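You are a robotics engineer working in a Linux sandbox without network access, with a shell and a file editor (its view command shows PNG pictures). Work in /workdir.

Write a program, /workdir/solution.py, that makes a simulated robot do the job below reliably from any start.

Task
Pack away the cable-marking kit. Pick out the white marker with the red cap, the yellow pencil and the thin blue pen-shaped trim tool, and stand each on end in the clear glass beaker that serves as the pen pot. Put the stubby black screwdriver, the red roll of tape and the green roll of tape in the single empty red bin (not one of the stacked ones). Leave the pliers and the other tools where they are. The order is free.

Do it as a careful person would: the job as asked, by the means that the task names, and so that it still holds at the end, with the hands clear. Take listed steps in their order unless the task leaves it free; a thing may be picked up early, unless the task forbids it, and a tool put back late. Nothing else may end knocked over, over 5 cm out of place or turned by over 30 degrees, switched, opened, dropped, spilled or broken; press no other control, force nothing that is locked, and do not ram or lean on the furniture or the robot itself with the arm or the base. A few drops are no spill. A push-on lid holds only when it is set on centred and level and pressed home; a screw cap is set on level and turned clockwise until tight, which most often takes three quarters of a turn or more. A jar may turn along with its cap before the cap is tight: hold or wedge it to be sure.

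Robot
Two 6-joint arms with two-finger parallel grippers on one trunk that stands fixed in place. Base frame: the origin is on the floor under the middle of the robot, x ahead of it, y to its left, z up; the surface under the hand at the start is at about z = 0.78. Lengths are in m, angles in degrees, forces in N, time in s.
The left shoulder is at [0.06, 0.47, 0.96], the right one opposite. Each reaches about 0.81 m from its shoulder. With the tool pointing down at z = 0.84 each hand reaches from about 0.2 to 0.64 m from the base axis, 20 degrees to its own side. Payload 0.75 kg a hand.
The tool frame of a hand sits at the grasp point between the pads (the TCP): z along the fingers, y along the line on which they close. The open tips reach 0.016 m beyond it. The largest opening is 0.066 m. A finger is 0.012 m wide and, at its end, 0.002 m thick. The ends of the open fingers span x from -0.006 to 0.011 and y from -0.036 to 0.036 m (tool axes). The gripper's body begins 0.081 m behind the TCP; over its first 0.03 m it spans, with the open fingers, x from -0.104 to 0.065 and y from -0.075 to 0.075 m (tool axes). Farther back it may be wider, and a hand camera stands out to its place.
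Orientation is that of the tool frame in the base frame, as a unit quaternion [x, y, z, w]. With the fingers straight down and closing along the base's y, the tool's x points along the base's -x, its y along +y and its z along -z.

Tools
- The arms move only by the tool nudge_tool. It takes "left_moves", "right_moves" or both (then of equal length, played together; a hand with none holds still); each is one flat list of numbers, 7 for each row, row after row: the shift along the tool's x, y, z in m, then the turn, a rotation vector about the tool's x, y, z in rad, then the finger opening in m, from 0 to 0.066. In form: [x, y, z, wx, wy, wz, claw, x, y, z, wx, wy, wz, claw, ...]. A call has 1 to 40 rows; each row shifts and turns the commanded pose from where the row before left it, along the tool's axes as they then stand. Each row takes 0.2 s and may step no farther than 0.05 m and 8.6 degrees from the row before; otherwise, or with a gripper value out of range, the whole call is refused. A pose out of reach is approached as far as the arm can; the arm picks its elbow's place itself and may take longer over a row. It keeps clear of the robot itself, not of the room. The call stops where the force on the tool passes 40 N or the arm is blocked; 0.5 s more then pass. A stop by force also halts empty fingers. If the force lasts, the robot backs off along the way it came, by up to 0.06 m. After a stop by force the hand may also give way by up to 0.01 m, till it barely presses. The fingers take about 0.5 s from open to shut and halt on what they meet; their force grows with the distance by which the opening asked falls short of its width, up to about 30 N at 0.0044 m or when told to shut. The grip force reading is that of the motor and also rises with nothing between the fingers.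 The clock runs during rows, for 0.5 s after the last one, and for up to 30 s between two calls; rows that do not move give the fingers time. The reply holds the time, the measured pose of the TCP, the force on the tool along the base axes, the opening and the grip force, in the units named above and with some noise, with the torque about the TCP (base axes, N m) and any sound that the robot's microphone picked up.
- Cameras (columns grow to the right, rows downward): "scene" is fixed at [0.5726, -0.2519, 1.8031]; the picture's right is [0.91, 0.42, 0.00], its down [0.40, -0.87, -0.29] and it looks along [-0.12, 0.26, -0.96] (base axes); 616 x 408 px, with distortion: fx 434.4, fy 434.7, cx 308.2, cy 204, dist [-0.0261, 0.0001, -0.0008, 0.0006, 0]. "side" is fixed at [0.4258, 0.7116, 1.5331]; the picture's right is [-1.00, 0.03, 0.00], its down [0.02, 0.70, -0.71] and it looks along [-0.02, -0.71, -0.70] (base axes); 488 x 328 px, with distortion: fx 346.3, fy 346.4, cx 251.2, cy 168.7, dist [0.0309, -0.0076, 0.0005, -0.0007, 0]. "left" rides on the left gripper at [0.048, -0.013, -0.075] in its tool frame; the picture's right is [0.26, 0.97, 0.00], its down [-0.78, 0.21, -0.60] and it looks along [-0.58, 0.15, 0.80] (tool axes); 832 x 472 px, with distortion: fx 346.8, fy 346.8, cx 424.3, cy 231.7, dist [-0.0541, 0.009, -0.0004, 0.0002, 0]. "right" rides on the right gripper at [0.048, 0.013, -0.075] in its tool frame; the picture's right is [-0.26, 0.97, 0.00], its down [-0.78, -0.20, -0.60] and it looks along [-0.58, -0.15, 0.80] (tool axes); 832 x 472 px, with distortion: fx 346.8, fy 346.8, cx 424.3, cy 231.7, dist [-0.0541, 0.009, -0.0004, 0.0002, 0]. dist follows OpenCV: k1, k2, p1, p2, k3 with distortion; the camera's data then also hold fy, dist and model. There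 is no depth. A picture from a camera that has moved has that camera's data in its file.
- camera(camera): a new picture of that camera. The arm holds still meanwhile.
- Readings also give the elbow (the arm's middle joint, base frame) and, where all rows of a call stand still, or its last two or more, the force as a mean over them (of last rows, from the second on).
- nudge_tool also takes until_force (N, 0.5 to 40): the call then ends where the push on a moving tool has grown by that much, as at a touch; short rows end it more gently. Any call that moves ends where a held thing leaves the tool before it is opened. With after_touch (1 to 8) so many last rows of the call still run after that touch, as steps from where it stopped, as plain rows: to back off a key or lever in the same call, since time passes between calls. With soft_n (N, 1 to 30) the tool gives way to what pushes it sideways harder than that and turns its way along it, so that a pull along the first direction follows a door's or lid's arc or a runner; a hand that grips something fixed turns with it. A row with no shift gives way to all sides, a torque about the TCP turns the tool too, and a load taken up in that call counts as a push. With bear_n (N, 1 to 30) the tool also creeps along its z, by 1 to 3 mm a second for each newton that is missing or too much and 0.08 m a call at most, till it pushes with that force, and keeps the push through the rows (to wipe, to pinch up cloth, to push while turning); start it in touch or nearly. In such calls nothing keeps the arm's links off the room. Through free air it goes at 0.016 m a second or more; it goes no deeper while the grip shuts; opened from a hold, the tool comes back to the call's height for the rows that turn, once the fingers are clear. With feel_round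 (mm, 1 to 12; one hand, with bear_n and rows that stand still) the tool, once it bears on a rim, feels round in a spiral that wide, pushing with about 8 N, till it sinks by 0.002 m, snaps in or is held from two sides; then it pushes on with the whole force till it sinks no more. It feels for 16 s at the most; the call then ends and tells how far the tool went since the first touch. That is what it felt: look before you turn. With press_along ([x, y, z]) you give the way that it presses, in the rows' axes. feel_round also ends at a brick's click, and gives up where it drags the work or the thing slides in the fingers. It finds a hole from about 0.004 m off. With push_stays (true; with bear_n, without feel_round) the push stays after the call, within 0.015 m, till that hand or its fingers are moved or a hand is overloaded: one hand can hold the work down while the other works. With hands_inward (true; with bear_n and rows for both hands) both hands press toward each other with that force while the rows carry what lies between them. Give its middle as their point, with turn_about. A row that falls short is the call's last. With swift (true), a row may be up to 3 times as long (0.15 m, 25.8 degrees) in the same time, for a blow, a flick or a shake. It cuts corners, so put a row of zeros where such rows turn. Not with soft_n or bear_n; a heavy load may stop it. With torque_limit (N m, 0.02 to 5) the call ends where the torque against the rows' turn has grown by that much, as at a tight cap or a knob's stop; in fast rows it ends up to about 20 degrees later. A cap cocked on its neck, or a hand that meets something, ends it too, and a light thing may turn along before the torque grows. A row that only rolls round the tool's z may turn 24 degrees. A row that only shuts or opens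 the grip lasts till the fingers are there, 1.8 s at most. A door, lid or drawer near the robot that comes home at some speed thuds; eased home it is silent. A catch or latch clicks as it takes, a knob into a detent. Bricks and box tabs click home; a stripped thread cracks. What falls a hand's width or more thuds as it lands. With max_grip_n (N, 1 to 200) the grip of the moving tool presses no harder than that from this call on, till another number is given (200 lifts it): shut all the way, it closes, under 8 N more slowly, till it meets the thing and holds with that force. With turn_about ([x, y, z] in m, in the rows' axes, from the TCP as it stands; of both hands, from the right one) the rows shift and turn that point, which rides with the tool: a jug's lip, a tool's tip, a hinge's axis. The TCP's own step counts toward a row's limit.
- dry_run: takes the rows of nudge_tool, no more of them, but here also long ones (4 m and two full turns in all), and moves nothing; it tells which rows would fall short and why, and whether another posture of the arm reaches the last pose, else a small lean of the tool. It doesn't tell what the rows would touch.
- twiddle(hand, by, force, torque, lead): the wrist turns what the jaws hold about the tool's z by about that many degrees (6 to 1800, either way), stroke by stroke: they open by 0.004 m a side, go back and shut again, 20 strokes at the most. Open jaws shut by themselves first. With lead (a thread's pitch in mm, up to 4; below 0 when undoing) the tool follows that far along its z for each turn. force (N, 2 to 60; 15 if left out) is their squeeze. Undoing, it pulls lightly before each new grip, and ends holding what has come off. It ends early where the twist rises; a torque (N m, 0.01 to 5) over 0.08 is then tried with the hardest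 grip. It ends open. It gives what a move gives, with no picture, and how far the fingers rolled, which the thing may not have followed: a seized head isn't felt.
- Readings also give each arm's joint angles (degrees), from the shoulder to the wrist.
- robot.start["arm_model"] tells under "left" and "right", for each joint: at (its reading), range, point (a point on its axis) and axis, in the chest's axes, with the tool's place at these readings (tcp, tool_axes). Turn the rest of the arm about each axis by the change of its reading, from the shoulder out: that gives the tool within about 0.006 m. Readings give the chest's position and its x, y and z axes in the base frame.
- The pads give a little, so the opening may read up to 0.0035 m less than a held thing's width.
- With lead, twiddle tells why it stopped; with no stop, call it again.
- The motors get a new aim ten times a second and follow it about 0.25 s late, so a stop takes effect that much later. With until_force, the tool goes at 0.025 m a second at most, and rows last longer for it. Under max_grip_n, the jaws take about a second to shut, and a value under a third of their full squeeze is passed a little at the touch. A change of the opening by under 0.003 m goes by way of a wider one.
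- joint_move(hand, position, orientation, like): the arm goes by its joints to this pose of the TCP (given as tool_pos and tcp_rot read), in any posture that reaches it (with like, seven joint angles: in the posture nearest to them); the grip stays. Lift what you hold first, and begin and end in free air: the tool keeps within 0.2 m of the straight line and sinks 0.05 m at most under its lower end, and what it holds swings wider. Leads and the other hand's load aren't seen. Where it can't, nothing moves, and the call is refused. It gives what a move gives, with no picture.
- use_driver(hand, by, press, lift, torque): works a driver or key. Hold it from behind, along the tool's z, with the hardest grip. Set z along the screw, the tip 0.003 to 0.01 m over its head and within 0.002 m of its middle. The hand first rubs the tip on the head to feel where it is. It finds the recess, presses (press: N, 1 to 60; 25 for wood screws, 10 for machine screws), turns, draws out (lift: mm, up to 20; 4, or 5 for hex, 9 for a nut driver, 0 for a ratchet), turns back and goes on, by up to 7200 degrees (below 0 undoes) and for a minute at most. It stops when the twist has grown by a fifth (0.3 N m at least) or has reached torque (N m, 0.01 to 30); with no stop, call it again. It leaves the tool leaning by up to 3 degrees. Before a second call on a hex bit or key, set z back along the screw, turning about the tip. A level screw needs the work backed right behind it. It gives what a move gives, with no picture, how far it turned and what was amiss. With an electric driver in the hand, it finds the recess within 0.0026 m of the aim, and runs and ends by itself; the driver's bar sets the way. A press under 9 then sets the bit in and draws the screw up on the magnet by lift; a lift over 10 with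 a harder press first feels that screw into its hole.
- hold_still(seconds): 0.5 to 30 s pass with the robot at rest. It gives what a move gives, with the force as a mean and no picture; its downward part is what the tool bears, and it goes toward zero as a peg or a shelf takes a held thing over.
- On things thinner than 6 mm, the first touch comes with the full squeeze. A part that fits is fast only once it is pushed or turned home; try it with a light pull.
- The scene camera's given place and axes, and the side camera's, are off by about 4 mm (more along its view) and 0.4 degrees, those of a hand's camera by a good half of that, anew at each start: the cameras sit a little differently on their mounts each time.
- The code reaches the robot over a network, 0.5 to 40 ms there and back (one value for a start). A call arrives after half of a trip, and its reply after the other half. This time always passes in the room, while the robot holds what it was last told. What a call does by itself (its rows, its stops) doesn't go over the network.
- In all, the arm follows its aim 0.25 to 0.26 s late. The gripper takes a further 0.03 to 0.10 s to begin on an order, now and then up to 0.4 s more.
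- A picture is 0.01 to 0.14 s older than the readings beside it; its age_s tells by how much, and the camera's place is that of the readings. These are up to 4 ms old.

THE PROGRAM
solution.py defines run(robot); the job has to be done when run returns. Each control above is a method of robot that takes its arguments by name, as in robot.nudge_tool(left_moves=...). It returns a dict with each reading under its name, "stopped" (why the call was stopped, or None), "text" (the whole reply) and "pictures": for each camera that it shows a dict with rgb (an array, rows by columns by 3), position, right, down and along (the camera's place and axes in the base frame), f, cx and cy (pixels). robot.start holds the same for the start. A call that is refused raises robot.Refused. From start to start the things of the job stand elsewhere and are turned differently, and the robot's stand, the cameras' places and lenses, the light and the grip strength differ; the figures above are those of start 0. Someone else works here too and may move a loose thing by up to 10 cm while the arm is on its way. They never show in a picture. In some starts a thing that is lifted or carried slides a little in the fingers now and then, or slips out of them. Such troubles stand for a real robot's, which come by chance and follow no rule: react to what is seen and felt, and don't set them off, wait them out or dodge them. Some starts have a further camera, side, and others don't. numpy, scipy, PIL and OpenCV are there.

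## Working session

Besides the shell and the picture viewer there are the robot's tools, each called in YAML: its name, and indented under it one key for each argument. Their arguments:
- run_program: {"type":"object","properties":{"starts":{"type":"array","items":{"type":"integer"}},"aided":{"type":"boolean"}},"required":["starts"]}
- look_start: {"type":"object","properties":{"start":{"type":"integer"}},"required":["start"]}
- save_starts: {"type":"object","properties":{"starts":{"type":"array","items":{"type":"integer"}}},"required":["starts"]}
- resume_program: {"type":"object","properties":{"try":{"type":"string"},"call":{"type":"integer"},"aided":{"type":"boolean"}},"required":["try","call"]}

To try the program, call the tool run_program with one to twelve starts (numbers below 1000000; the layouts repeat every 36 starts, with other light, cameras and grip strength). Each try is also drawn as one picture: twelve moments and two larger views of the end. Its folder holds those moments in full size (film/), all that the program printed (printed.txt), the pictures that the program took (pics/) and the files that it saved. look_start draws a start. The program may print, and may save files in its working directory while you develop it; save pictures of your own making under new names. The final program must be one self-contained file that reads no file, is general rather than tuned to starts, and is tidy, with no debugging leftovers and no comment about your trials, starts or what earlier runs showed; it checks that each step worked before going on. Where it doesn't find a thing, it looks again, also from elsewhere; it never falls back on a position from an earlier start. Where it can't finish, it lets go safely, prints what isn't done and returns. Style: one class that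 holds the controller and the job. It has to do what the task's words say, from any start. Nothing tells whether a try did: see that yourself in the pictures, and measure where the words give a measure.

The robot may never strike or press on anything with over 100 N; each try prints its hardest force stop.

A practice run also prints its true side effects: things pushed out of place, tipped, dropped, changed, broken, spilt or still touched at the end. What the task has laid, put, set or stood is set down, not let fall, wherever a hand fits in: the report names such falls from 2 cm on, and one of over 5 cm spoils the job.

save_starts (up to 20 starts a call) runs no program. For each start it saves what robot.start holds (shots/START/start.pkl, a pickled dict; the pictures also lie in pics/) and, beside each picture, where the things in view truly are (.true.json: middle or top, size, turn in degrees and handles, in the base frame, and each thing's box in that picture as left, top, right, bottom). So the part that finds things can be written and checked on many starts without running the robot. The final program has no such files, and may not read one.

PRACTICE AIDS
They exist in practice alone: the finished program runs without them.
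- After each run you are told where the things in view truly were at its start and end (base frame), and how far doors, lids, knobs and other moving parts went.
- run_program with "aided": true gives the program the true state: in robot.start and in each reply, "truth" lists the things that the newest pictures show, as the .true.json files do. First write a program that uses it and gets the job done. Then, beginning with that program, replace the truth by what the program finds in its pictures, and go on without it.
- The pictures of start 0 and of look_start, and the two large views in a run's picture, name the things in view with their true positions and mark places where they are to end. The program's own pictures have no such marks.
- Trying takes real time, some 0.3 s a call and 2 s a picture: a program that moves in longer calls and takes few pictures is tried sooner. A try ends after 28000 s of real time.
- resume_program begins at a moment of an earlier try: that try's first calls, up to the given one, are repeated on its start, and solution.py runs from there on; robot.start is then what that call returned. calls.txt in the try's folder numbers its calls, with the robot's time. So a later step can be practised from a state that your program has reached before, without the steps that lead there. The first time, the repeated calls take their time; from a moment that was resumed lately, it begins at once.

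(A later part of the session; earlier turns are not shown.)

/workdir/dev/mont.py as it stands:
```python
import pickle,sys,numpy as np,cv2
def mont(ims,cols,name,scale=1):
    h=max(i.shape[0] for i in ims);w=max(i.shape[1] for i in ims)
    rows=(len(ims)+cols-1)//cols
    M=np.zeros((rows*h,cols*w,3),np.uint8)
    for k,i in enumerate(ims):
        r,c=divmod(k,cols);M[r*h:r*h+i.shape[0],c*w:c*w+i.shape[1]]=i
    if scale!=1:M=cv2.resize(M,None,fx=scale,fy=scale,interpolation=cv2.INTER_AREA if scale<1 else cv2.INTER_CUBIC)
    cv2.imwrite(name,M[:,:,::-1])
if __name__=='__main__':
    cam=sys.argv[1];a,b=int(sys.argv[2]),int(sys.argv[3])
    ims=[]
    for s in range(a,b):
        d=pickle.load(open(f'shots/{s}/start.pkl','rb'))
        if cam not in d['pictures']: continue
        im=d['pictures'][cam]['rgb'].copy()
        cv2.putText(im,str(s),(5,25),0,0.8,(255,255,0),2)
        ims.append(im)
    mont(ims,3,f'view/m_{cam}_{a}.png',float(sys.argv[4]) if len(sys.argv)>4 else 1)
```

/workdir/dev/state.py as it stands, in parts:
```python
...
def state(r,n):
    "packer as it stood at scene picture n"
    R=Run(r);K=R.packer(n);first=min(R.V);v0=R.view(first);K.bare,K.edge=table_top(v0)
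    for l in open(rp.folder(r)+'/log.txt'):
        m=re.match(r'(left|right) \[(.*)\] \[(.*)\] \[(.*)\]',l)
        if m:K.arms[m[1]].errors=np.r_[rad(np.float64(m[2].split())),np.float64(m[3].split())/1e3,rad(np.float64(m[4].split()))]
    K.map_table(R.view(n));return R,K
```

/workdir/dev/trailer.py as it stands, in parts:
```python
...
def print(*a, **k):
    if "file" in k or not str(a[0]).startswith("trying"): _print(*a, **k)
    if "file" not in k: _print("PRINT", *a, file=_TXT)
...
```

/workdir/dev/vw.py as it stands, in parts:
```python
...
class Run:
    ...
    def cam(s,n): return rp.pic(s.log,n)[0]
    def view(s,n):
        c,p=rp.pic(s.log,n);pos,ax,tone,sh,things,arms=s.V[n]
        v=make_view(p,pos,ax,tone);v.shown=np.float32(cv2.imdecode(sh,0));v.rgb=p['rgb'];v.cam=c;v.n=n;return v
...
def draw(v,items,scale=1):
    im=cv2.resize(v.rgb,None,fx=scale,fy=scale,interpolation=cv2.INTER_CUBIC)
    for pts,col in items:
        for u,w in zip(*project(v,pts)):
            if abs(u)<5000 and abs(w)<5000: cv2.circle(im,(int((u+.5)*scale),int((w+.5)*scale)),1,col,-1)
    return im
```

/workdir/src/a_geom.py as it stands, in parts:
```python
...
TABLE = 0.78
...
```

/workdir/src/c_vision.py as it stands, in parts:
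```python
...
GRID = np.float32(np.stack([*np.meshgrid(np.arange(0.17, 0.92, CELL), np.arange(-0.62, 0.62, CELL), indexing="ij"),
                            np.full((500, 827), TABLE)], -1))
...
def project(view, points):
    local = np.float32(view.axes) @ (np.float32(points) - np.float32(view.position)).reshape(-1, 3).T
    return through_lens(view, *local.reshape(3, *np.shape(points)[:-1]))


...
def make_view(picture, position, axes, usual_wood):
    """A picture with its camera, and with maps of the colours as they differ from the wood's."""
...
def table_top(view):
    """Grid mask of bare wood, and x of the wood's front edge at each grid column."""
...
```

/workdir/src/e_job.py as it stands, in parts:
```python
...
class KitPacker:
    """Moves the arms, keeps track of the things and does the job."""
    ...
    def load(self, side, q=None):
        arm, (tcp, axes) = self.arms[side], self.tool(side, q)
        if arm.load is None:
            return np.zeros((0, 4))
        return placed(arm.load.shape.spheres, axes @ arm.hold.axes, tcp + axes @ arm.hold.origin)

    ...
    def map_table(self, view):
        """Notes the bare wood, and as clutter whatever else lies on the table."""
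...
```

View /workdir/runs/023_start170/film.png

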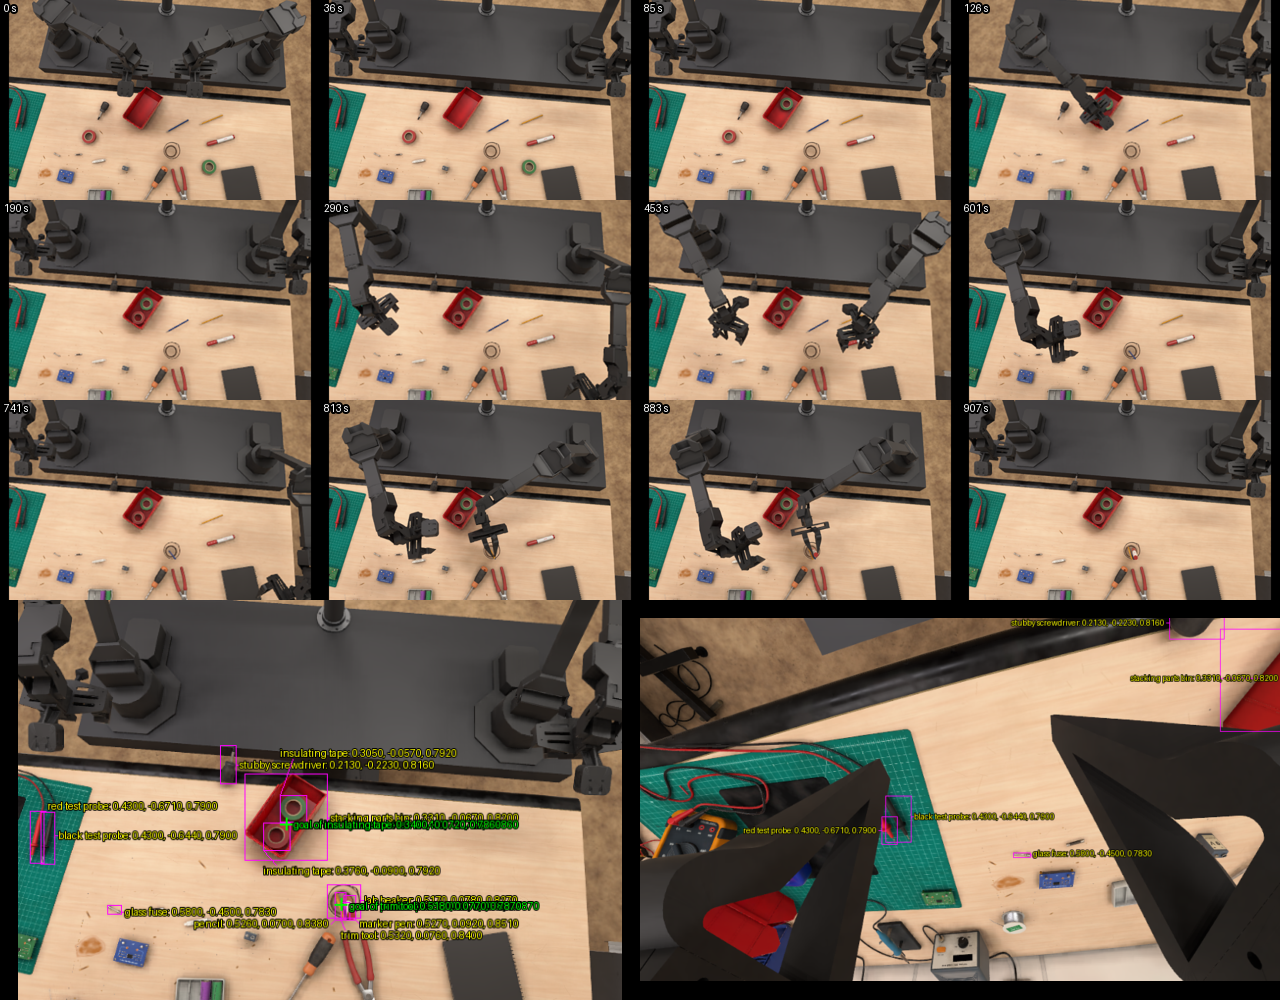

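```bash
cd /workdir/runs; sed -n 100,168p 023_start170/log.txt | cut -c1-170; cat ../dev/rp.py; echo; sed -n 1,40p 023_start176/log.txt | cut -c1-150
```

```text
   table screwdriver table 1 0.012 0.87 sh 1.00 [ 328.8 -257.   796.5] yaw -19  0.2s
  plan screwdriver bin right 0.1+3.6 w34 p8 c0 [ 0.     0.028  5.782  0.    -0.15   0.008] 11.3s
PICK t=138 n=54 screwdriver right > bin
   glide 55 r to [ 340.6 -261.   879.3] off [ 0.5  0.7 -1.2] 0.2 deg Fz 0.3 w 0.0655 
   grain 56 False 0.81 shift [-0.6 -0.3  0.1] 0.2s
   table screwdriver table 1 0.012 True 0.88 sh 1.00 [ 327.1 -257.5  796.5] yaw -20  0.2s
   glide 57 r to [ 331.6 -259.2  824.3] off [0.7 0.8 0.4] 0.2 deg Fz 6.0 w 0.054 
   grain 58 False 0.73 shift [-0.4 -1.1  0.3] 0.2s
   table screwdriver table 1 0.012 True 0.87 sh 1.00 [ 327.8 -257.5  796.5] yaw -20  0.2s
   glide 59 r to [ 332.4 -259.2  802.3] off [-0.5  0.8  0.4] 0.4 deg Fz 6.7 w 0.054 
   grip 60 r 0.0 -> 0.0343 25.0 F [5.8, 3.0, 9.6]
   way [ 0.  0. 77.] edge gap 82.1
   glide 61 r to [ 332.4 -259.2  879.3] off [ 1.7 -0.3  0.8] 0.6 deg Fz -10.1 w 0.0343 HOLD 
PUT t=163 n=61 right bin
  release bin 3.6 [ 0.     0.028  5.782  0.    -0.15   0.008] 2.0s
   STOP 62 stopped in row 7 (right hand): the held thing left the tool; the commanded pose is now the measured one
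PRINT trying again: stopped in row 7 (right hand): the held thing left the tool; the commanded pose is now the measured one
BACK_OFF t=167 n=62 
TAKE_STOCK t=173 n=67 
   table bin table 1 0.012 0.91 sh 0.99 [326.  -68.5 780. ] yaw 61  0.1s
   table beaker table 1 0.012 0.82 sh 1.00 [512.   76.8 780. ] yaw 0  0.0s
   table marker table 1 0.012 0.91 sh 1.00 [440.2 305.6 789. ] yaw -69  0.2s
   table pencil table 1 0.012 0.88 sh 1.00 [345.5 259.  783. ] yaw 117  0.2s
   table trim tool table 1 0.012 0.91 sh 1.00 [385.  107.5 783. ] yaw -56  0.2s
   table red tape table 1 0.55 0.55 sh 0.73 [ 741.  -231.   789.5] yaw 0  0.1s
   table green tape table 1 0.55 0.48 sh 0.39 [ 764.  -194.2  789.5] yaw 0  0.1s
   table screwdriver table 1 0.55 0.60 sh 1.00 [585.5 328.5 796.5] yaw -3  0.6s
SEARCH t=177 n=69 screwdriver
   glide 70 r to [ 348.2 -121.3  962.7] off [ 0.6  0.1 -1.1] 0.3 deg Fz -2.6 w 0.0657 
   grain 71 False 0.85 shift [-0.1 -0.4 -0.1] 0.3s
   home screwdriver bin 2 0.48 sh 1.00 [306.2 -83.9 821.9] yaw 97  0.8s
   glide 73 r to [ 354.1 -235.9  962.6] off [ 0.5 -0.5  0.1] 0.5 deg Fz 0.2 w 0.0657 
   grain 74 False 0.85 shift [ 0.7 -0.2 -0.2] 0.4s
   table screwdriver table 3 0.55 0.60 sh 1.00 [585.5 328.5 796.5] yaw -3  1.8s
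   glide 76 l to [570.2 382.4 978.4] off [0.5 1.4 0.2] 0.5 deg Fz -4.2 w 0.0659 
   grain 77 False 0.86 shift [-1.   0.9  1.2] 1.2s
   table screwdriver table 2 0.012 0.58 sh 1.00 [590.8 327.6 796.5] yaw 117  0.5s
   table screwdriver table 1 0.012 0.61 sh 1.00 [590.  331.6 796.5] yaw 117  0.3s
   table screwdriver table 3 0.55 0.61 sh 1.00 [616.1  31.9 796.5] yaw 100  1.5s
   glide 79 l to [566.9  65.  977.1] off [-0.6 -0.1  1.6] 0.3 deg Fz -3.5 w 0.0659 
   grain 80 False 0.86 shift [-0.8  0.6 -1. ] 0.6s
   table screwdriver table 2 0.012 0.53 sh 1.00 [617.3  31.1 796.5] yaw 101  0.5s
   table screwdriver table 1 0.012 0.56 sh 1.00 [632.2  27.1 796.5] yaw 119  0.3s
   grain 83 False 0.85 shift [-0.3 -0.6  0.5] 0.5s
   grain 84 False 0.89 shift [ 0.1  0.4 -0.3] 0.5s
   grain 86 False 0.81 shift [0.3 0.6 0. ] 0.4s
   grain 87 False 0.83 shift [-0.1 -0.4 -0.2] 0.4s
   grain 89 False 0.84 shift [-0.8 -0.9 -0.2] 0.5s
   grain 90 False 0.87 shift [-0.1  0.5 -0.1] 0.5s
   grain 93 False 0.85 shift [ 0.  -1.   0.4] 0.7s
   grain 94 False 0.89 shift [0.3 0.8 0.2] 0.5s
   grain 96 False 0.83 shift [ 0.2 -0.7  0.9] 0.4s
   grain 97 False 0.89 shift [-0.2  0.6  0.1] 0.5s
   table screwdriver table 13 0.55 0.73 sh 1.00 [740.8 364.5 796.5] yaw 79  11.0s
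   glide 98 l to [684.6 378.3 978. ] off [-0.3 -0.6  1. ] 0.4 deg Fz -2.5 w 0.0659 
   grain 99 False 0.87 shift [-0.2  0.6  0.2] 0.9s
   table screwdriver table 2 0.012 0.59 sh 1.00 [756.2 368.  796.5] yaw 86  0.6s
   table screwdriver table 1 0.012 0.59 sh 1.00 [756.2 368.  796.5] yaw 86  0.3s
   table screwdriver table 13 0.55 0.52 sh 0.35 [737.7 399.6 796.5] yaw 86  11.6s
   glide 101 l to [682.  413.  978.2] off [-0.6 -0.4  1.7] 0.3 deg Fz -2.5 w 0.0659 
   grain 102 False 0.86 shift [-0.1 -0.5  0.4] 0.3s
   table screwdriver table 2 0.012 0.56 sh 1.00 [756.6 369.4 796.5] yaw 86  0.5s
   table screwdriver table 1 0.012 0.56 sh 1.00 [756.6 369.4 796.5] yaw 86  0.3s
   table screwdriver table 13 0.55 0.47 sh 0.30 [730.6 429.9 796.5] yaw 88  11.0s
   glide 104 l to [675.3 447.5 978. ] off [-1.6 -0.8  1.2] 0.1 deg Fz -2.6 w 0.0659 
   grain 105 False 0.87 shift [-0.6  0.2  0.8] 0.8s
   table screwdriver table 2 0.012 0.53 sh 1.00 [755.1 371.1 796.5] yaw 86  0.5s
   table screwdriver table 1 0.012 0.53 sh 1.00 [755.1 371.1 796.5] yaw 86  0.3s
  plan trim tool beaker left 1.0+0.6 w7 p0 c-7 [-0.716  0.225 -0.012  0.     0.008] 6.4s
# helpers to read a run's log.pkl
import pickle,glob,cv2,numpy as np,sys
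sys.path.insert(0,'/workdir/dev')
from mont import mont
def folder(r): return sorted(glob.glob('/workdir/runs/%s*'%r))[0] if '_' not in r else '/workdir/runs/'+r
def load(r):
    start,log=pickle.load(open(folder(r)+'/log.pkl','rb'))
    return start,log
def pic(log,n):
    "picture of call number n (1-based)"
    while log[n-1][0]!='camera':n+=1
    c,p=next(iter(log[n-1][2]['pictures'].items()));return c,{**p,'rgb':cv2.imdecode(p['rgb'],1)}
if __name__=='__main__':
    import os;os.system('rm -f /workdir/view/a.png')
    ims=[]
    for a in sys.argv[2:]:
        r,ns=a.split(':');s,log=load(r)
        for n in ns.split(','):
            c,p=pic(log,int(n));im=p['rgb'].copy();cv2.putText(im,r[4:]+':'+n,(5,25),0,.8,(255,255,0),2);ims.append(im)
    mont(ims,min(len(ims),2 if len(ims)<5 else 3),'/workdir/view/a.png',float(sys.argv[1]))

   grain 5 True 0.83 shift [-1.5  6.1 -2.9] 3.4s
   grain 6 True 0.75 shift [-3.5 -3.3  4.7] 3.9s
   grain 8 False 0.79 shift [-1.2 -3.   0.5] 0.3s
   grain 9 False 0.74 shift [-3.9  6.4 -3.2] 0.7s
   grain 11 False 0.79 shift [-0.1 -1.1 -0.2] 0.5s
   grain 12 False 0.81 shift [ 0.2  2.5 -0.7] 0.8s
   table bin table 1 0.55 0.92 sh 1.00 [ 391.5 -120.5  780. ] yaw 87  0.3s
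   table bin table 7 0.012 0.86 sh 1.00 [ 390. -123.  780.] yaw 90  1.5s
   table beaker table 1 0.55 0.85 sh 1.00 [408.5  28.3 780. ] yaw 0  0.3s
   table marker table 1 0.55 0.66 sh 1.00 [338.5 272.6 789. ] yaw 159  0.4s
   table marker table 5 0.55 0.78 sh 1.00 [337.3 273.9 789. ] yaw 158  2.5s
   table pencil table 1 0.55 0.86 sh 1.00 [323.3 180.  783. ] yaw -153  0.3s
   table trim tool table 1 0.55 0.87 sh 1.00 [325.3  24.2 783. ] yaw -99  0.7s
   table red tape table 1 0.55 0.91 sh 1.00 [ 440.8 -367.   789.5] yaw 0  0.1s
   table green tape table 1 0.55 0.89 sh 1.00 [561.5 150.5 789.5] yaw 0  0.1s
   table screwdriver table 1 0.55 0.64 sh 1.00 [ 401.4 -221.9  796.5] yaw -140  0.7s
   table screwdriver table 5 0.55 0.69 sh 1.00 [ 402.7 -223.2  796.5] yaw -141  4.8s
TAKE_STOCK t=24 n=12 
   table bin table 1 0.012 0.92 sh 1.00 [ 391.4 -120.6  780. ] yaw 88  0.1s
   table beaker table 1 0.012 0.85 sh 1.00 [408.5  28.3 780. ] yaw 0  0.0s
   table marker table 1 0.012 0.67 sh 1.00 [338.6 272.5 789. ] yaw 159  0.2s
   table marker table 1 0.13 0.67 sh 1.00 [338.6 272.6 789. ] yaw 158  0.4s
   table pencil table 1 0.012 0.87 sh 1.00 [323.1 179.8 783. ] yaw -153  0.2s
   table trim tool table 1 0.012 0.91 sh 1.00 [325.   24.2 783. ] yaw -99  0.2s
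   table red tape table 1 0.012 0.92 sh 1.00 [ 440.8 -367.   789.5] yaw 0  0.1s
   table green tape table 1 0.012 0.89 sh 1.00 [561.5 150.5 789.5] yaw 0  0.1s
   table screwdriver table 1 0.55 0.65 sh 1.00 [ 400.8 -222.   796.5] yaw -140  0.7s
SEARCH t=43 n=14 screwdriver
   glide 15 r to [ 406.1 -175.   961.3] off [-0.7 -1.  -1.7] 0.5 deg Fz -1.6 w 0.0659 
   grain 16 False 0.71 shift [ 1.4  0.2 -3. ] 0.9s
   home screwdriver bin 2 0.32 sh 1.00 [339.6 -88.6 848.8] yaw 104  1.0s
   glide 18 l to [487.8  54.4 961.6] off [-0.9  0.2  0.6] 0.3 deg Fz -2.0 w 0.0662 
   grain 19 False 0.80 shift [0.1 2.3 0.1] 0.7s
   table screwdriver table 3 0.55 0.66 sh 1.00 [ 400.9 -222.7  796.5] yaw -140  2.3s
   glide 21 r to [ 407.6 -278.7  978.7] off [ 0.8 -0.1 -0.9] 0.2 deg Fz -3.7 w 0.0659 
   grain 22 False 0.70 shift [-0.9  1.8 -0.8] 1.5s
   table screwdriver table 2 0.012 0.74 sh 1.00 [ 402.7 -222.7  796.5] yaw -139  0.5s
  plan green tape bin left 0.6+4.6 w15 p-8 c8 [-7.000e-03  4.400e-02  4.086e+00  5.010e-01  3.930e-01  2.000e-03] 12.0s
  plan green tape table left 1.1+11.7 w15 p-16 c-8 [0.505 0.005 4.385 0.316] 13.2s
PICK t=85 n=23 green tape left > bin
```

View /workdir/runs/023_start176/film.png

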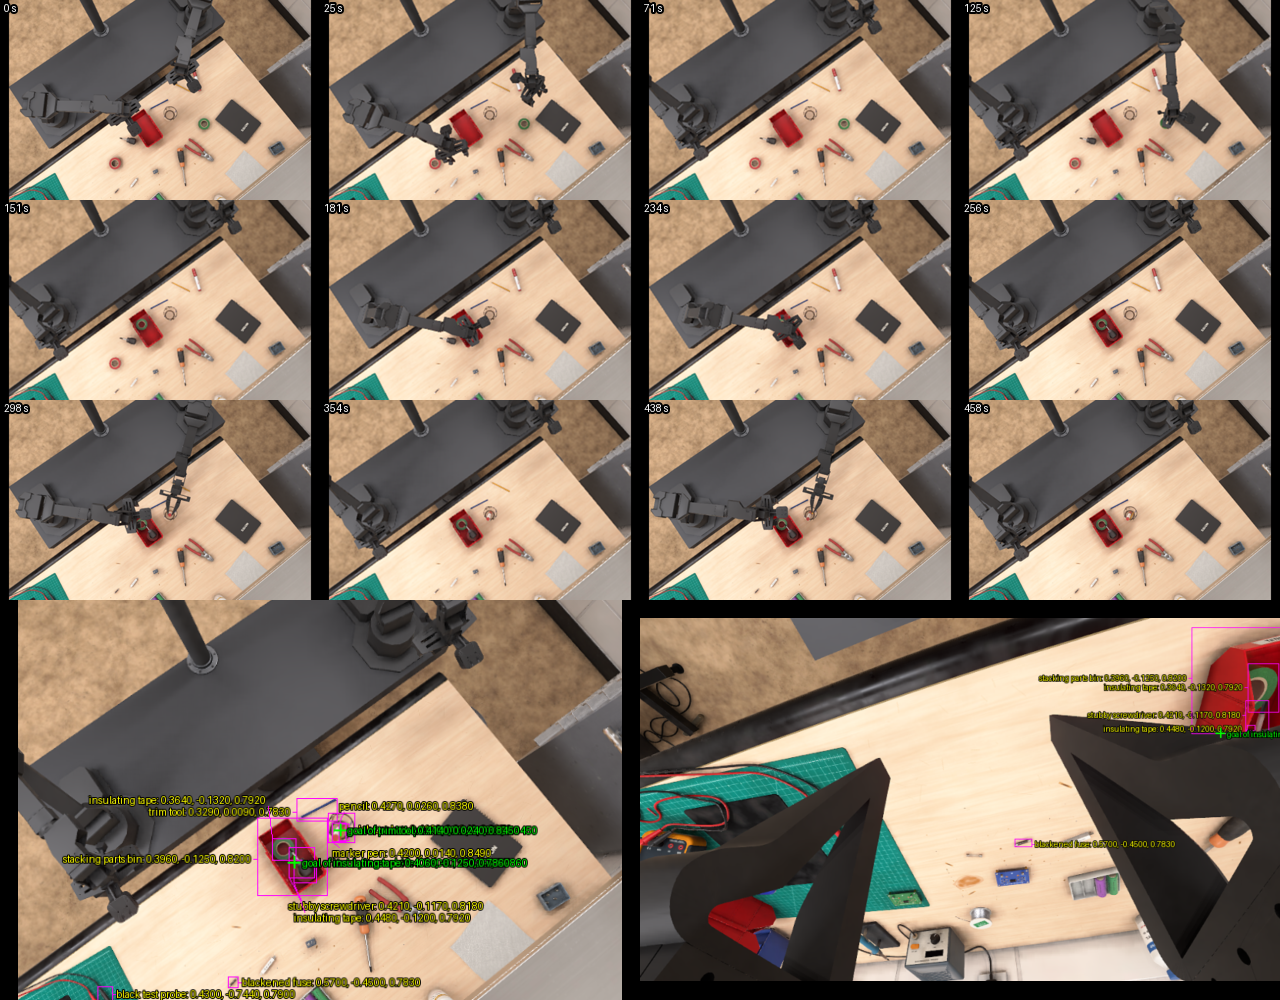

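```bash
cd /workdir/dev; cat state.py vw.py load.py; sed -n 205,268p ../runs/023_start176/log.txt | cut -c1-150; tail -4 ../runs/023_start176/log.txt
```

```text
from vw import *
import re
def state(r,n):
    "packer as it stood at scene picture n"
    R=Run(r);K=R.packer(n);first=min(R.V);v0=R.view(first);K.bare,K.edge=table_top(v0)
    for l in open(rp.folder(r)+'/log.txt'):
        m=re.match(r'(left|right) \[(.*)\] \[(.*)\] \[(.*)\]',l)
        if m:K.arms[m[1]].errors=np.r_[rad(np.float64(m[2].split())),np.float64(m[3].split())/1e3,rad(np.float64(m[4].split()))]
    K.map_table(R.view(n));return R,K
from load import *
import rp
np.set_printoptions(precision=1,suppress=True,linewidth=200)
class Run:
    def __init__(s,r):
        s.start,s.log=rp.load(r);s.V=pickle.load(open(rp.folder(r)+'/views.pkl','rb'));s.name=r
    def cam(s,n): return rp.pic(s.log,n)[0]
    def view(s,n):
        c,p=rp.pic(s.log,n);pos,ax,tone,sh,things,arms=s.V[n]
        v=make_view(p,pos,ax,tone);v.shown=np.float32(cv2.imdecode(sh,0));v.rgb=p['rgb'];v.cam=c;v.n=n;return v
    def packer(s,n):
        class R: start=s.start
        K=KitPacker(R)
        for k,(pl,ax,o) in s.V[n][4].items():
            t=K.things[k];t.place,t.axes,t.origin=pl,ax.copy(),o.copy()
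        return K
    def truth(s,n):
        out={}
        for i in range(n):
            r=s.log[i][2]
            if isinstance(r,dict) and r.get('truth'):
                for t in r['truth']:
                    k=t['name']
                    if k=='insulating tape':k+=str(t.get('id',''))
                    out[k]=t
        return out
def draw(v,items,scale=1):
    im=cv2.resize(v.rgb,None,fx=scale,fy=scale,interpolation=cv2.INTER_CUBIC)
    for pts,col in items:
        for u,w in zip(*project(v,pts)):
            if abs(u)<5000 and abs(w)<5000: cv2.circle(im,(int((u+.5)*scale),int((w+.5)*scale)),1,col,-1)
    return im
import glob,pickle,numpy as np,time,sys,cv2
G={'__name__':'sol'}
for f in sorted(glob.glob('/workdir/src/*.py')): exec(compile(open(f).read(),f,'exec'),G)
globals().update({k:v for k,v in G.items() if not k.startswith('__')})
def truth_of(T):
    o={}
    for t in T:
        n={'marker pen':'marker','lab beaker':'beaker','pencil':'pencil','trim tool':'trim tool','stubby screwdriver':'screwdriver','stacking parts bin':'bin'}.get(t['name'])
        c=np.array(t['centre']);y=np.radians(t.get('yaw',0))
        if t['name']=='insulating tape':n='green tape' if c[1]>0 else 'red tape'
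        if n is None or (n=='bin' and c[1]<-.5):continue
        if n in('pencil','trim tool'):y+=np.pi/2
        if n=='screwdriver':c=c-.026*heading(y)
        if n=='beaker':c=c+.0022*heading(y)
        c[2]=.78+SHAPES[n].rest;o[n]=(c,y)
    return o
def axes_of(p): return np.array([p['right'],p['down'],p['along']])
def q_of(rep,side): return np.radians(np.array(rep[side+'_joint angles'])[[0,1,3,4,5,6]])
def arm_spheres(side,q,op):
    e,w,p,R=links(side,q);h=hand_spheres(side,op)
    line=np.vstack([np.linspace(SHOULDER[side],e,10),np.linspace(e,w,10)])
    return np.vstack([np.c_[h[:,:3]@R.T+p,h[:,3]+.04],np.c_[line,np.full(20,.08)]])
def own_spheres(side,p,op):
    q=G['CAM'][side];Rc=axes_of(p);R=Rc.T@q[1];t=p['position']-R@q[0];h=hand_spheres(side,op)
    return np.c_[h[:,:3]@R.T+t,h[:,3]+.004]
d=pickle.load(open('/workdir/shots/0/start.pkl','rb'));G['CAM']={}
for s in SIDES:
    R=Rotation.from_quat(d[s+'_tcp_rot']).as_matrix();p=d['pictures'][s];G['CAM'][s]=(R.T@(p['position']-d[s+'_tool_pos']),axes_of(p)@R)
   table screwdriver table 1 0.55 0.59 sh 1.00 [586.  234.5 796.5] yaw -5  0.5s
  plan trim tool beaker none
  plan trim tool table none
  plan pencil beaker left 7.6+1.2 w7 p40 c14 [-0.94   0.175 -0.011  0.016  0.006] 6.2s
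  plan pencil table left 7.0+0.1 w7 p32 c14 [0.353 0.38  2.842 0.   ] 2.2s
PICK t=317 n=109 pencil left > beaker
   glide 110 l to [395.8 231.7 874. ] off [1.6 1.4 0.5] 0.4 deg Fz 3.3 w 0.0655 
   grain 111 False NONE 0.3s
   table pencil table 1 0.012 False 0.96 sh 0.90 [316.2 176.5 783. ] yaw 26  0.4s
   glide 112 l to [370.4 206.3 819. ] off [0.5 0.5 0. ] 0.5 deg Fz 5.6 w 0.0266 
   grain 113 False NONE 0.5s
   table pencil table 1 0.012 True 0.98 sh 0.82 [316.7 176.8 783. ] yaw 26  0.2s
   glide 114 l to [370.9 206.5 797. ] off [ 1.7 -0.7  1.6] 0.5 deg Fz 5.5 w 0.0266 
   glide 115 l to [370.9 206.5 794.5] off [ 1.3 -0.4  1. ] 0.4 deg Fz 5.9 w 0.0264 
   glide 116 l to [370.9 206.5 792. ] off [ 1.2 -0.2  3.6] 0.5 deg Fz 11.4 w 0.0268 
   relax 117 [371.6 206.3 795.5] [-4.3, 1.0, -2.1] 0.1
   touch left -2.9 w7
   grip 118 l 0.0 -> 0.0 22.4 F [3.7, -0.2, -0.6]
PRINT trying again: the pencil is not between the fingers
BACK_OFF t=343 n=118 
TAKE_STOCK t=349 n=123 
   table bin table 1 0.012 0.93 sh 1.00 [ 391.4 -120.6  780. ] yaw 88  0.1s
   table beaker table 1 0.012 0.82 sh 1.00 [408.7  28.2 780. ] yaw 0  0.0s
   table marker table 1 0.55 0.51 sh 1.00 [697.3  57.4 789. ] yaw -174  0.4s
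   table pencil table 1 0.012 0.86 sh 1.00 [315.7 175.  783. ] yaw 26  0.2s
   table trim tool table 1 0.012 0.91 sh 1.00 [325.   24.2 783. ] yaw -99  0.2s
   table red tape table 1 0.55 0.55 sh 1.00 [652.3  78.  789.5] yaw 0  0.1s
   table green tape table 1 0.55 0.43 sh 0.49 [ 750.5 -297.2  789.5] yaw 0  0.1s
   table screwdriver table 1 0.55 0.59 sh 1.00 [585.8 234.7 796.5] yaw -5  0.7s
  plan trim tool beaker none
  plan trim tool table none
  plan pencil beaker left 8.8+1.8 w7 p-16 c-14 [-1.635  0.14  -0.017  0.012  0.005] 4.9s
  plan pencil table left 8.8+0.1 w7 p-16 c-14 [0.391 0.305 2.731 0.   ] 1.8s
PICK t=354 n=125 pencil left > beaker
   glide 126 l to [366.9 218.6 877.1] off [ 1.  -0.7  0.1] 0.2 deg Fz 2.0 w 0.0659 
   grain 127 False NONE 0.6s
   table pencil table 1 0.012 False 0.96 sh 1.00 [314.4 175.2 783. ] yaw 24  0.3s
   glide 128 l to [358.4 199.2 822.1] off [ 0.4 -0.3  0.9] 0.3 deg Fz 6.3 w 0.027 
   grain 129 False NONE 0.3s
   table pencil table 1 0.012 True 0.95 sh 0.99 [314.7 174.6 783. ] yaw 24  0.1s
   glide 130 l to [358.7 198.7 800.1] off [-0.1 -1.1  0.8] 0.3 deg Fz 5.8 w 0.027 
   glide 131 l to [358.7 198.7 797.6] off [-0.3 -1.3  2. ] 0.5 deg Fz 9.7 w 0.0269 
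   glide 132 l to [358.7 198.7 795.1] off [-0.4 -0.4  4.2] 0.3 deg Fz 15.1 w 0.027 
   relax 133 [358.5 197.8 799.4] [-6.0, 3.0, -0.2] 0.1
   touch left -0.1 w7
   grip 134 l 0.0 -> 0.0 25.0 F [-5.9, 3.5, 0.8]
PRINT trying again: the pencil is not between the fingers
BACK_OFF t=379 n=134 
TAKE_STOCK t=385 n=139 
   table bin table 1 0.012 0.93 sh 1.00 [ 391.4 -120.6  780. ] yaw 88  0.1s
   table beaker table 1 0.012 0.82 sh 1.00 [408.7  28.2 780. ] yaw 0  0.0s
   table marker table 1 0.55 0.51 sh 1.00 [697.   57.1 789. ] yaw -174  0.2s
   table pencil table 1 0.012 0.85 sh 1.00 [317.1 170.4 783. ] yaw 24  0.1s
   table trim tool table 1 0.012 0.91 sh 1.00 [325.   24.2 783. ] yaw -99  0.2s
   table red tape table 1 0.55 0.56 sh 1.00 [653.5  78.  789.5] yaw 0  0.1s
   table green tape table 1 0.55 0.43 sh 0.49 [ 750.5 -297.2  789.5] yaw 0  0.1s
   table screwdriver table 1 0.55 0.59 sh 1.00 [586.  234.5 796.5] yaw -5  0.7s
  plan trim tool beaker none
  plan trim tool table none
  plan pencil beaker left 28.7+1.3 w7 p8 c14 [-0.92   0.141 -0.01   0.017  0.006] 5.5s
  plan pencil table left 28.7+0.1 w7 p8 c14 [ 0.36   0.377 -0.3    0.   ] 1.9s
PICK t=390 n=141 pencil left > beaker
   glide 142 l to [364.2 209.9 876. ] off [ 1.  -0.   0.6] 0.2 deg Fz 2.2 w 0.0658 
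   grain 143 False 0.73 shift [ 0.7 -0.6  0.4] 0.8s
PRINT not done: the trim tool is not in the beaker
left [ 1.1  0.1 -0.  -3.5 -0.5 -2.3] [-7.3  2.5 -0.9 -1.3  1.3  1.4] [-0.   0.2 -0. ]
right [ 0.5 -0.1  0.1 -0.8 -0.9  2.7] [-7.1  2.7  3.4 -0.3  1.2  0.5] [ 0.1 -0.1 -0. ]
END t=458 cpu=199
```

```bash
cd /workdir/dev; cat > /tmp/t1.py <<'E'
import sys;sys.path.insert(0,'/workdir/dev')
from state import *
R=Run('023_start176');ns=[n for n in R.V if R.cam(n)=='scene'];print(ns)
n=[k for k in ns if k>=80][0]
R,K=state('023_start176',n);v=R.view(n)
c=K.clutter[K.clutter[:,2]<TABLE+.004]
a=draw(v,[(c,(0,0,255)),(np.c_[K.edge,GRID[0,:,1:]][::4],(0,255,0))],3)[250:900,500:1400]
b=draw(v,[],3)[250:900,500:1400]
cv2.imwrite('/workdir/view/a.png',np.hstack([a,b])[...,::-1])
E
OMP_NUM_THREADS=1 python3 /tmp/t1.py
```

```text
[3, 14, 33, 42, 43, 53, 62, 63, 73, 82, 83, 96, 100, 107, 109, 125, 141, 155, 159, 166, 168]
```

View /workdir/view/a.png

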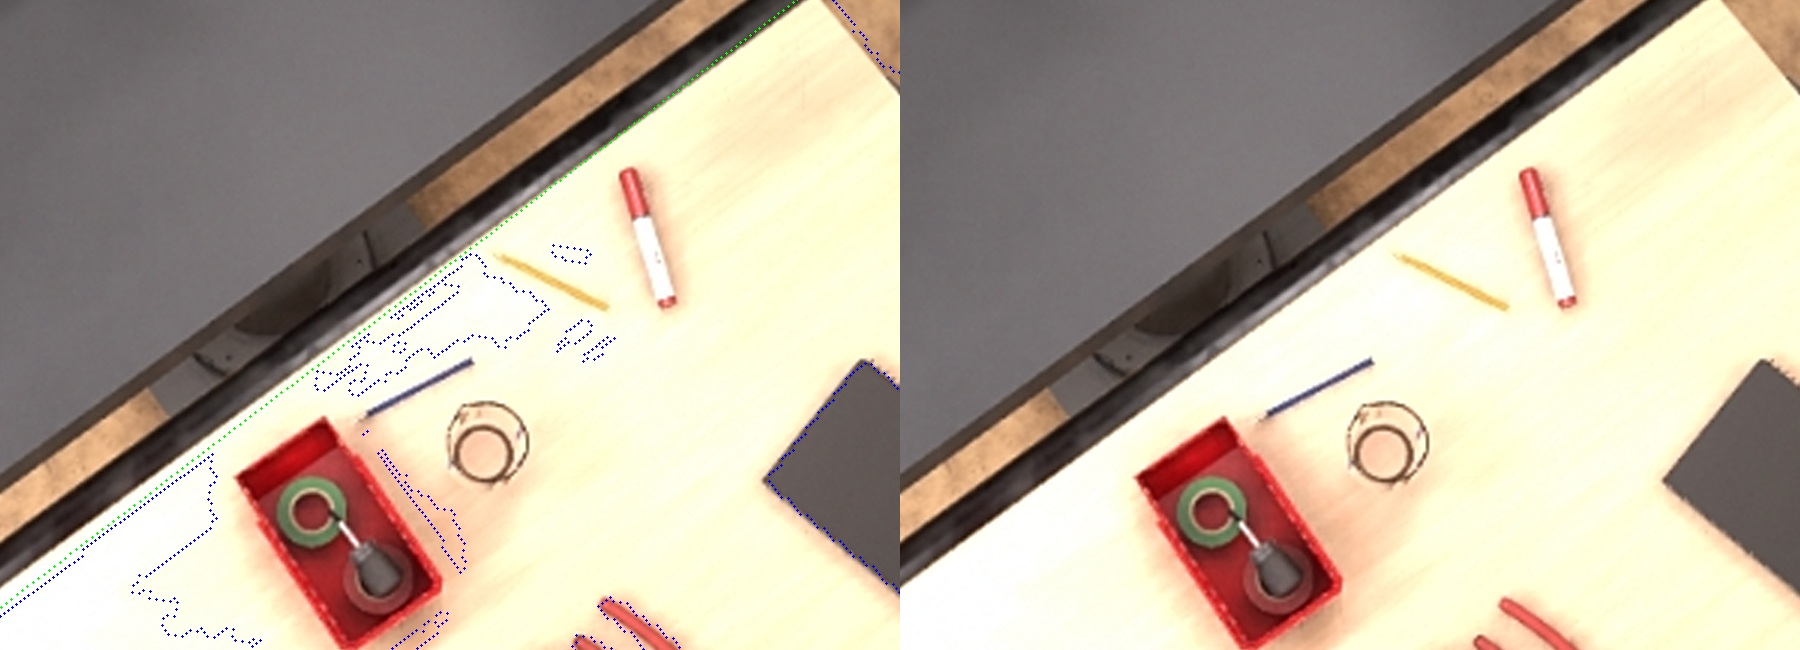

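```bash
cd /workdir; ls shots | sort -n | tr '\n' ' '; echo; ls runs | wc -l; ls dev; du -sh shots runs; df -h /workdir | tail -1
```

```text
0 1 2 3 4 5 6 7 8 9 10 11 12 13 14 15 16 17 18 19 20 21 22 23 24 25 26 27 28 29 30 31 32 33 34 35 36 37 38 39 
142
build.sh
cam.py
dist.py
ed.py
exp_collect.py
exp_old.py
fake.py
fitbox.py
holds.py
homes.py
ik.py
kin.py
load.py
mont.py
moves.py
p1.py
p1b.py
plan1.py
plan2.py
reg.py
rp.py
sc1.py
sights.py
slips.py
state.py
t1.py
t10.py
t11.py
t12.py
t2.py
t3.py
t4.py
t5.py
t6.py
t6b.py
t7.py
t7b.py
t8.py
t9.py
touch.py
trailer.py
v1.py
v2.py
v3.py
v4.py
vw.py
199M	shots
7.8G	runs
/dev/vda        252G   11G   71G  14% /
```

save_starts:
  starts: [1000,1001,1002,1003,1004,1005,1006,1007,1008,1009,1010,1011,1012,1013,1014,1015,1016,1017,1018,1019]

```text
shots/1000: start.pkl, pics/000_scene.true.json, pics/000_right.true.json, pics/000_left.true.json, pics/000_side.true.json
shots/1001: start.pkl, pics/000_scene.true.json, pics/000_right.true.json, pics/000_left.true.json, pics/000_side.true.json
shots/1002: start.pkl, pics/000_scene.true.json, pics/000_right.true.json, pics/000_left.true.json, pics/000_side.true.json
shots/1003: start.pkl, pics/000_scene.true.json, pics/000_right.true.json, pics/000_left.true.json, pics/000_side.true.json
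shots/1004: start.pkl, pics/000_scene.true.json, pics/000_right.true.json, pics/000_left.true.json, pics/000_side.true.json
shots/1005: start.pkl, pics/000_scene.true.json, pics/000_right.true.json, pics/000_left.true.json, pics/000_side.true.json
shots/1006: start.pkl, pics/000_scene.true.json, pics/000_right.true.json, pics/000_left.true.json, pics/000_side.true.json
shots/1007: start.pkl, pics/000_scene.true.json, pics/000_right.true.json, pics/000_left.true.json, pics/000_side.true.json
shots/1008: start.pkl, pics/000_scene.true.json, pics/000_right.true.json, pics/000_left.true.json, pics/000_side.true.json
shots/1009: start.pkl, pics/000_scene.true.json, pics/000_right.true.json, pics/000_left.true.json, pics/000_side.true.json
shots/1010: start.pkl, pics/000_scene.true.json, pics/000_right.true.json, pics/000_left.true.json, pics/000_side.true.json
shots/1011: start.pkl, pics/000_scene.true.json, pics/000_right.true.json, pics/000_left.true.json, pics/000_side.true.json
shots/1012: start.pkl, pics/000_scene.true.json, pics/000_right.true.json, pics/000_left.true.json, pics/000_side.true.json
shots/1013: start.pkl, pics/000_scene.true.json, pics/000_right.true.json, pics/000_left.true.json, pics/000_side.true.json
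shots/1014: start.pkl, pics/000_scene.true.json, pics/000_right.true.json, pics/000_left.true.json, pics/000_side.true.json
shots/1015: start.pkl, pics/000_scene.true.json, pics/000_right.true.json, pics/000_left.true.json, pics/000_side.true.json
shots/1016: start.pkl, pics/000_scene.true.json, pics/000_right.true.json, pics/000_left.true.json, pics/000_side.true.json
shots/1017: start.pkl, pics/000_scene.true.json, pics/000_right.true.json, pics/000_left.true.json, pics/000_side.true.json
shots/1018: start.pkl, pics/000_scene.true.json, pics/000_right.true.json, pics/000_left.true.json, pics/000_side.true.json
shots/1019: start.pkl, pics/000_scene.true.json, pics/000_right.true.json, pics/000_left.true.json, pics/000_side.true.json
```

```bash
cd /workdir/dev; cat > clut.py <<'E'
# false clutter in the working area, per run
from state import *
import os,sys
def first_scene(r):
    c='/tmp/clut_%s.pkl'%r
    if not os.path.exists(c):
        R=Run(r);ns=[n for n in R.V if R.cam(n)=='scene'];n=ns[2] if len(ns)>2 and 0 else ns[1]
        pickle.dump((rp.pic(R.log,n)[1],R.V[n],R.start),open(c,'wb'))
    p,(pos,ax,tone,sh,things,arms),start=pickle.load(open(c,'rb'))
    v=make_view(p,pos,ax,tone);v.shown=np.float32(cv2.imdecode(sh,0));v.rgb=p['rgb']
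    class Rb:pass
    Rb.start=start;K=KitPacker(Rb)
    for k,(pl,a,o) in things.items():
        t=K.things[k];t.place,t.axes,t.origin=pl,a.copy(),o.copy()
    K.bare,K.edge=table_top(v);K.map_table(v);return K,v
if __name__=='__main__':
    seen=set();out=[]
    for f in sorted(glob.glob('/workdir/runs/*/views.pkl'),reverse=True):
        r=f.split('/')[-2];s=r.split('start')[1]
        if s in seen or int(r[:3])<9:continue
        try:K,v=first_scene(r)
        except Exception as e:continue
        seen.add(s)
        c=K.clutter[abs(K.clutter[:,2]-TABLE-.045)<1e-4];e=K.edge.mean()
        m=(c[:,0]<e+.27)&(abs(c[:,1]+0.0)<.40)
        out.append((m.sum()*.45**2,r,v.wood_tone,np.exp(v.wood_tone[2])-8,e,sum(t.place=='unknown' for t in K.things.values())))
    out.sort(key=lambda o:-o[0]);print(len(out))
    for o in out[:25]:print('%.0f cm2'%o[0],o[1],np.round(o[2]*100),'G %.0f edge %.3f unk %d'%o[3:])
    print('G',np.sort([round(o[3]) for o in out]))
E
OMP_NUM_THREADS=1 python3 clut.py
```

```text
102
418 cm2 023_start176 [  2.  17. 555.] G 249 edge 0.276 unk 1
112 cm2 011_start31 [  9.  24. 548.] G 231 edge 0.248 unk 0
59 cm2 015_start79 [ 19.  26. 537.] G 206 edge 0.299 unk 0
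31 cm2 022_start167 [ 23.  29. 520.] G 173 edge 0.297 unk 1
25 cm2 022_start165 [ 18.  21. 528.] G 187 edge 0.353 unk 1
25 cm2 017_start135 [ 17.  24. 540.] G 213 edge 0.264 unk 0
18 cm2 022_start164 [ 15.  25. 542.] G 217 edge 0.265 unk 1
17 cm2 015_start34 [ 14.  25. 537.] G 207 edge 0.258 unk 1
15 cm2 011_start22 [ 13.  21. 533.] G 199 edge 0.304 unk 0
11 cm2 019_start154 [ 17.  15. 522.] G 176 edge 0.307 unk 1
11 cm2 019_start148 [ 19.  23. 538.] G 208 edge 0.352 unk 0
11 cm2 017_start128 [ 15.  24. 542.] G 218 edge 0.256 unk 1
11 cm2 017_start129 [ 15.  22. 531.] G 194 edge 0.363 unk 0
11 cm2 010_start21 [ 16.  22. 532.] G 196 edge 0.348 unk 0
10 cm2 018_start138 [ 16.  20. 531.] G 195 edge 0.252 unk 0
9 cm2 013_start25 [ 23.  25. 528.] G 188 edge 0.256 unk 1
8 cm2 019_start121 [ 20.  26. 534.] G 200 edge 0.309 unk 0
6 cm2 022_start169 [ 20.  26. 512.] G 160 edge 0.254 unk 1
6 cm2 016_start127 [ 16.  21. 523.] G 179 edge 0.255 unk 0
6 cm2 017_start133 [ 17.  26. 533.] G 199 edge 0.260 unk 1
5 cm2 023_start174 [ 14.  17. 527.] G 186 edge 0.247 unk 0
5 cm2 013_start61 [ 11.  18. 540.] G 214 edge 0.259 unk 1
4 cm2 017_start118 [ 20.  28. 518.] G 171 edge 0.298 unk 0
4 cm2 016_start124 [ 16.  24. 530.] G 192 edge 0.306 unk 0
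3 cm2 015_start78 [ 14.  23. 543.] G 219 edge 0.310 unk 0
G [157 160 161 162 162 164 165 165 166 169 169 171 173 173 173 173 174 175 176 177 177 178 178 179 179 179 179 179 180 181 182 183 183 183 184 184 184 185 186 186 186 186 187 187 187 188 190 191 192
 192 192 193 194 195 195 195 195 195 196 196 196 196 198 198 199 199 199 200 201 201 203 205 205 206 206 206 207 207 208 208 209 209 209 211 211 213 214 214 216 217 217 218 219 225 225 227 230 231
 232 234 235 249]
```

```bash
cd /workdir/dev; cat > clutshow.py <<'E'
from clut import *
from mont import mont
ims=[]
for r in sys.argv[1:]:
    K,v=first_scene(r);c=K.clutter[K.clutter[:,2]<TABLE+.004]
    a=draw(v,[(c,(0,0,255)),(np.c_[K.edge,GRID[0,:,1:]][::4],(0,255,0))],2)
    u,w=project(v,np.array([[.45,0,.78]]));u=int(np.clip(u[0]*2,400,a.shape[1]-400));w=int(np.clip(w[0]*2,260,a.shape[0]-260))
    ims.append(a[w-260:w+260,u-400:u+400])
while len(ims)%2:ims.append(0*ims[0])
cv2.imwrite('/workdir/view/a.png',np.vstack([np.hstack(ims[i:i+2]) for i in range(0,len(ims),2)])[...,::-1])
E
OMP_NUM_THREADS=1 python3 clutshow.py 011_start31 015_start79 022_start167 022_start165 017_start135 023_start176
```

```text
(no output)
```

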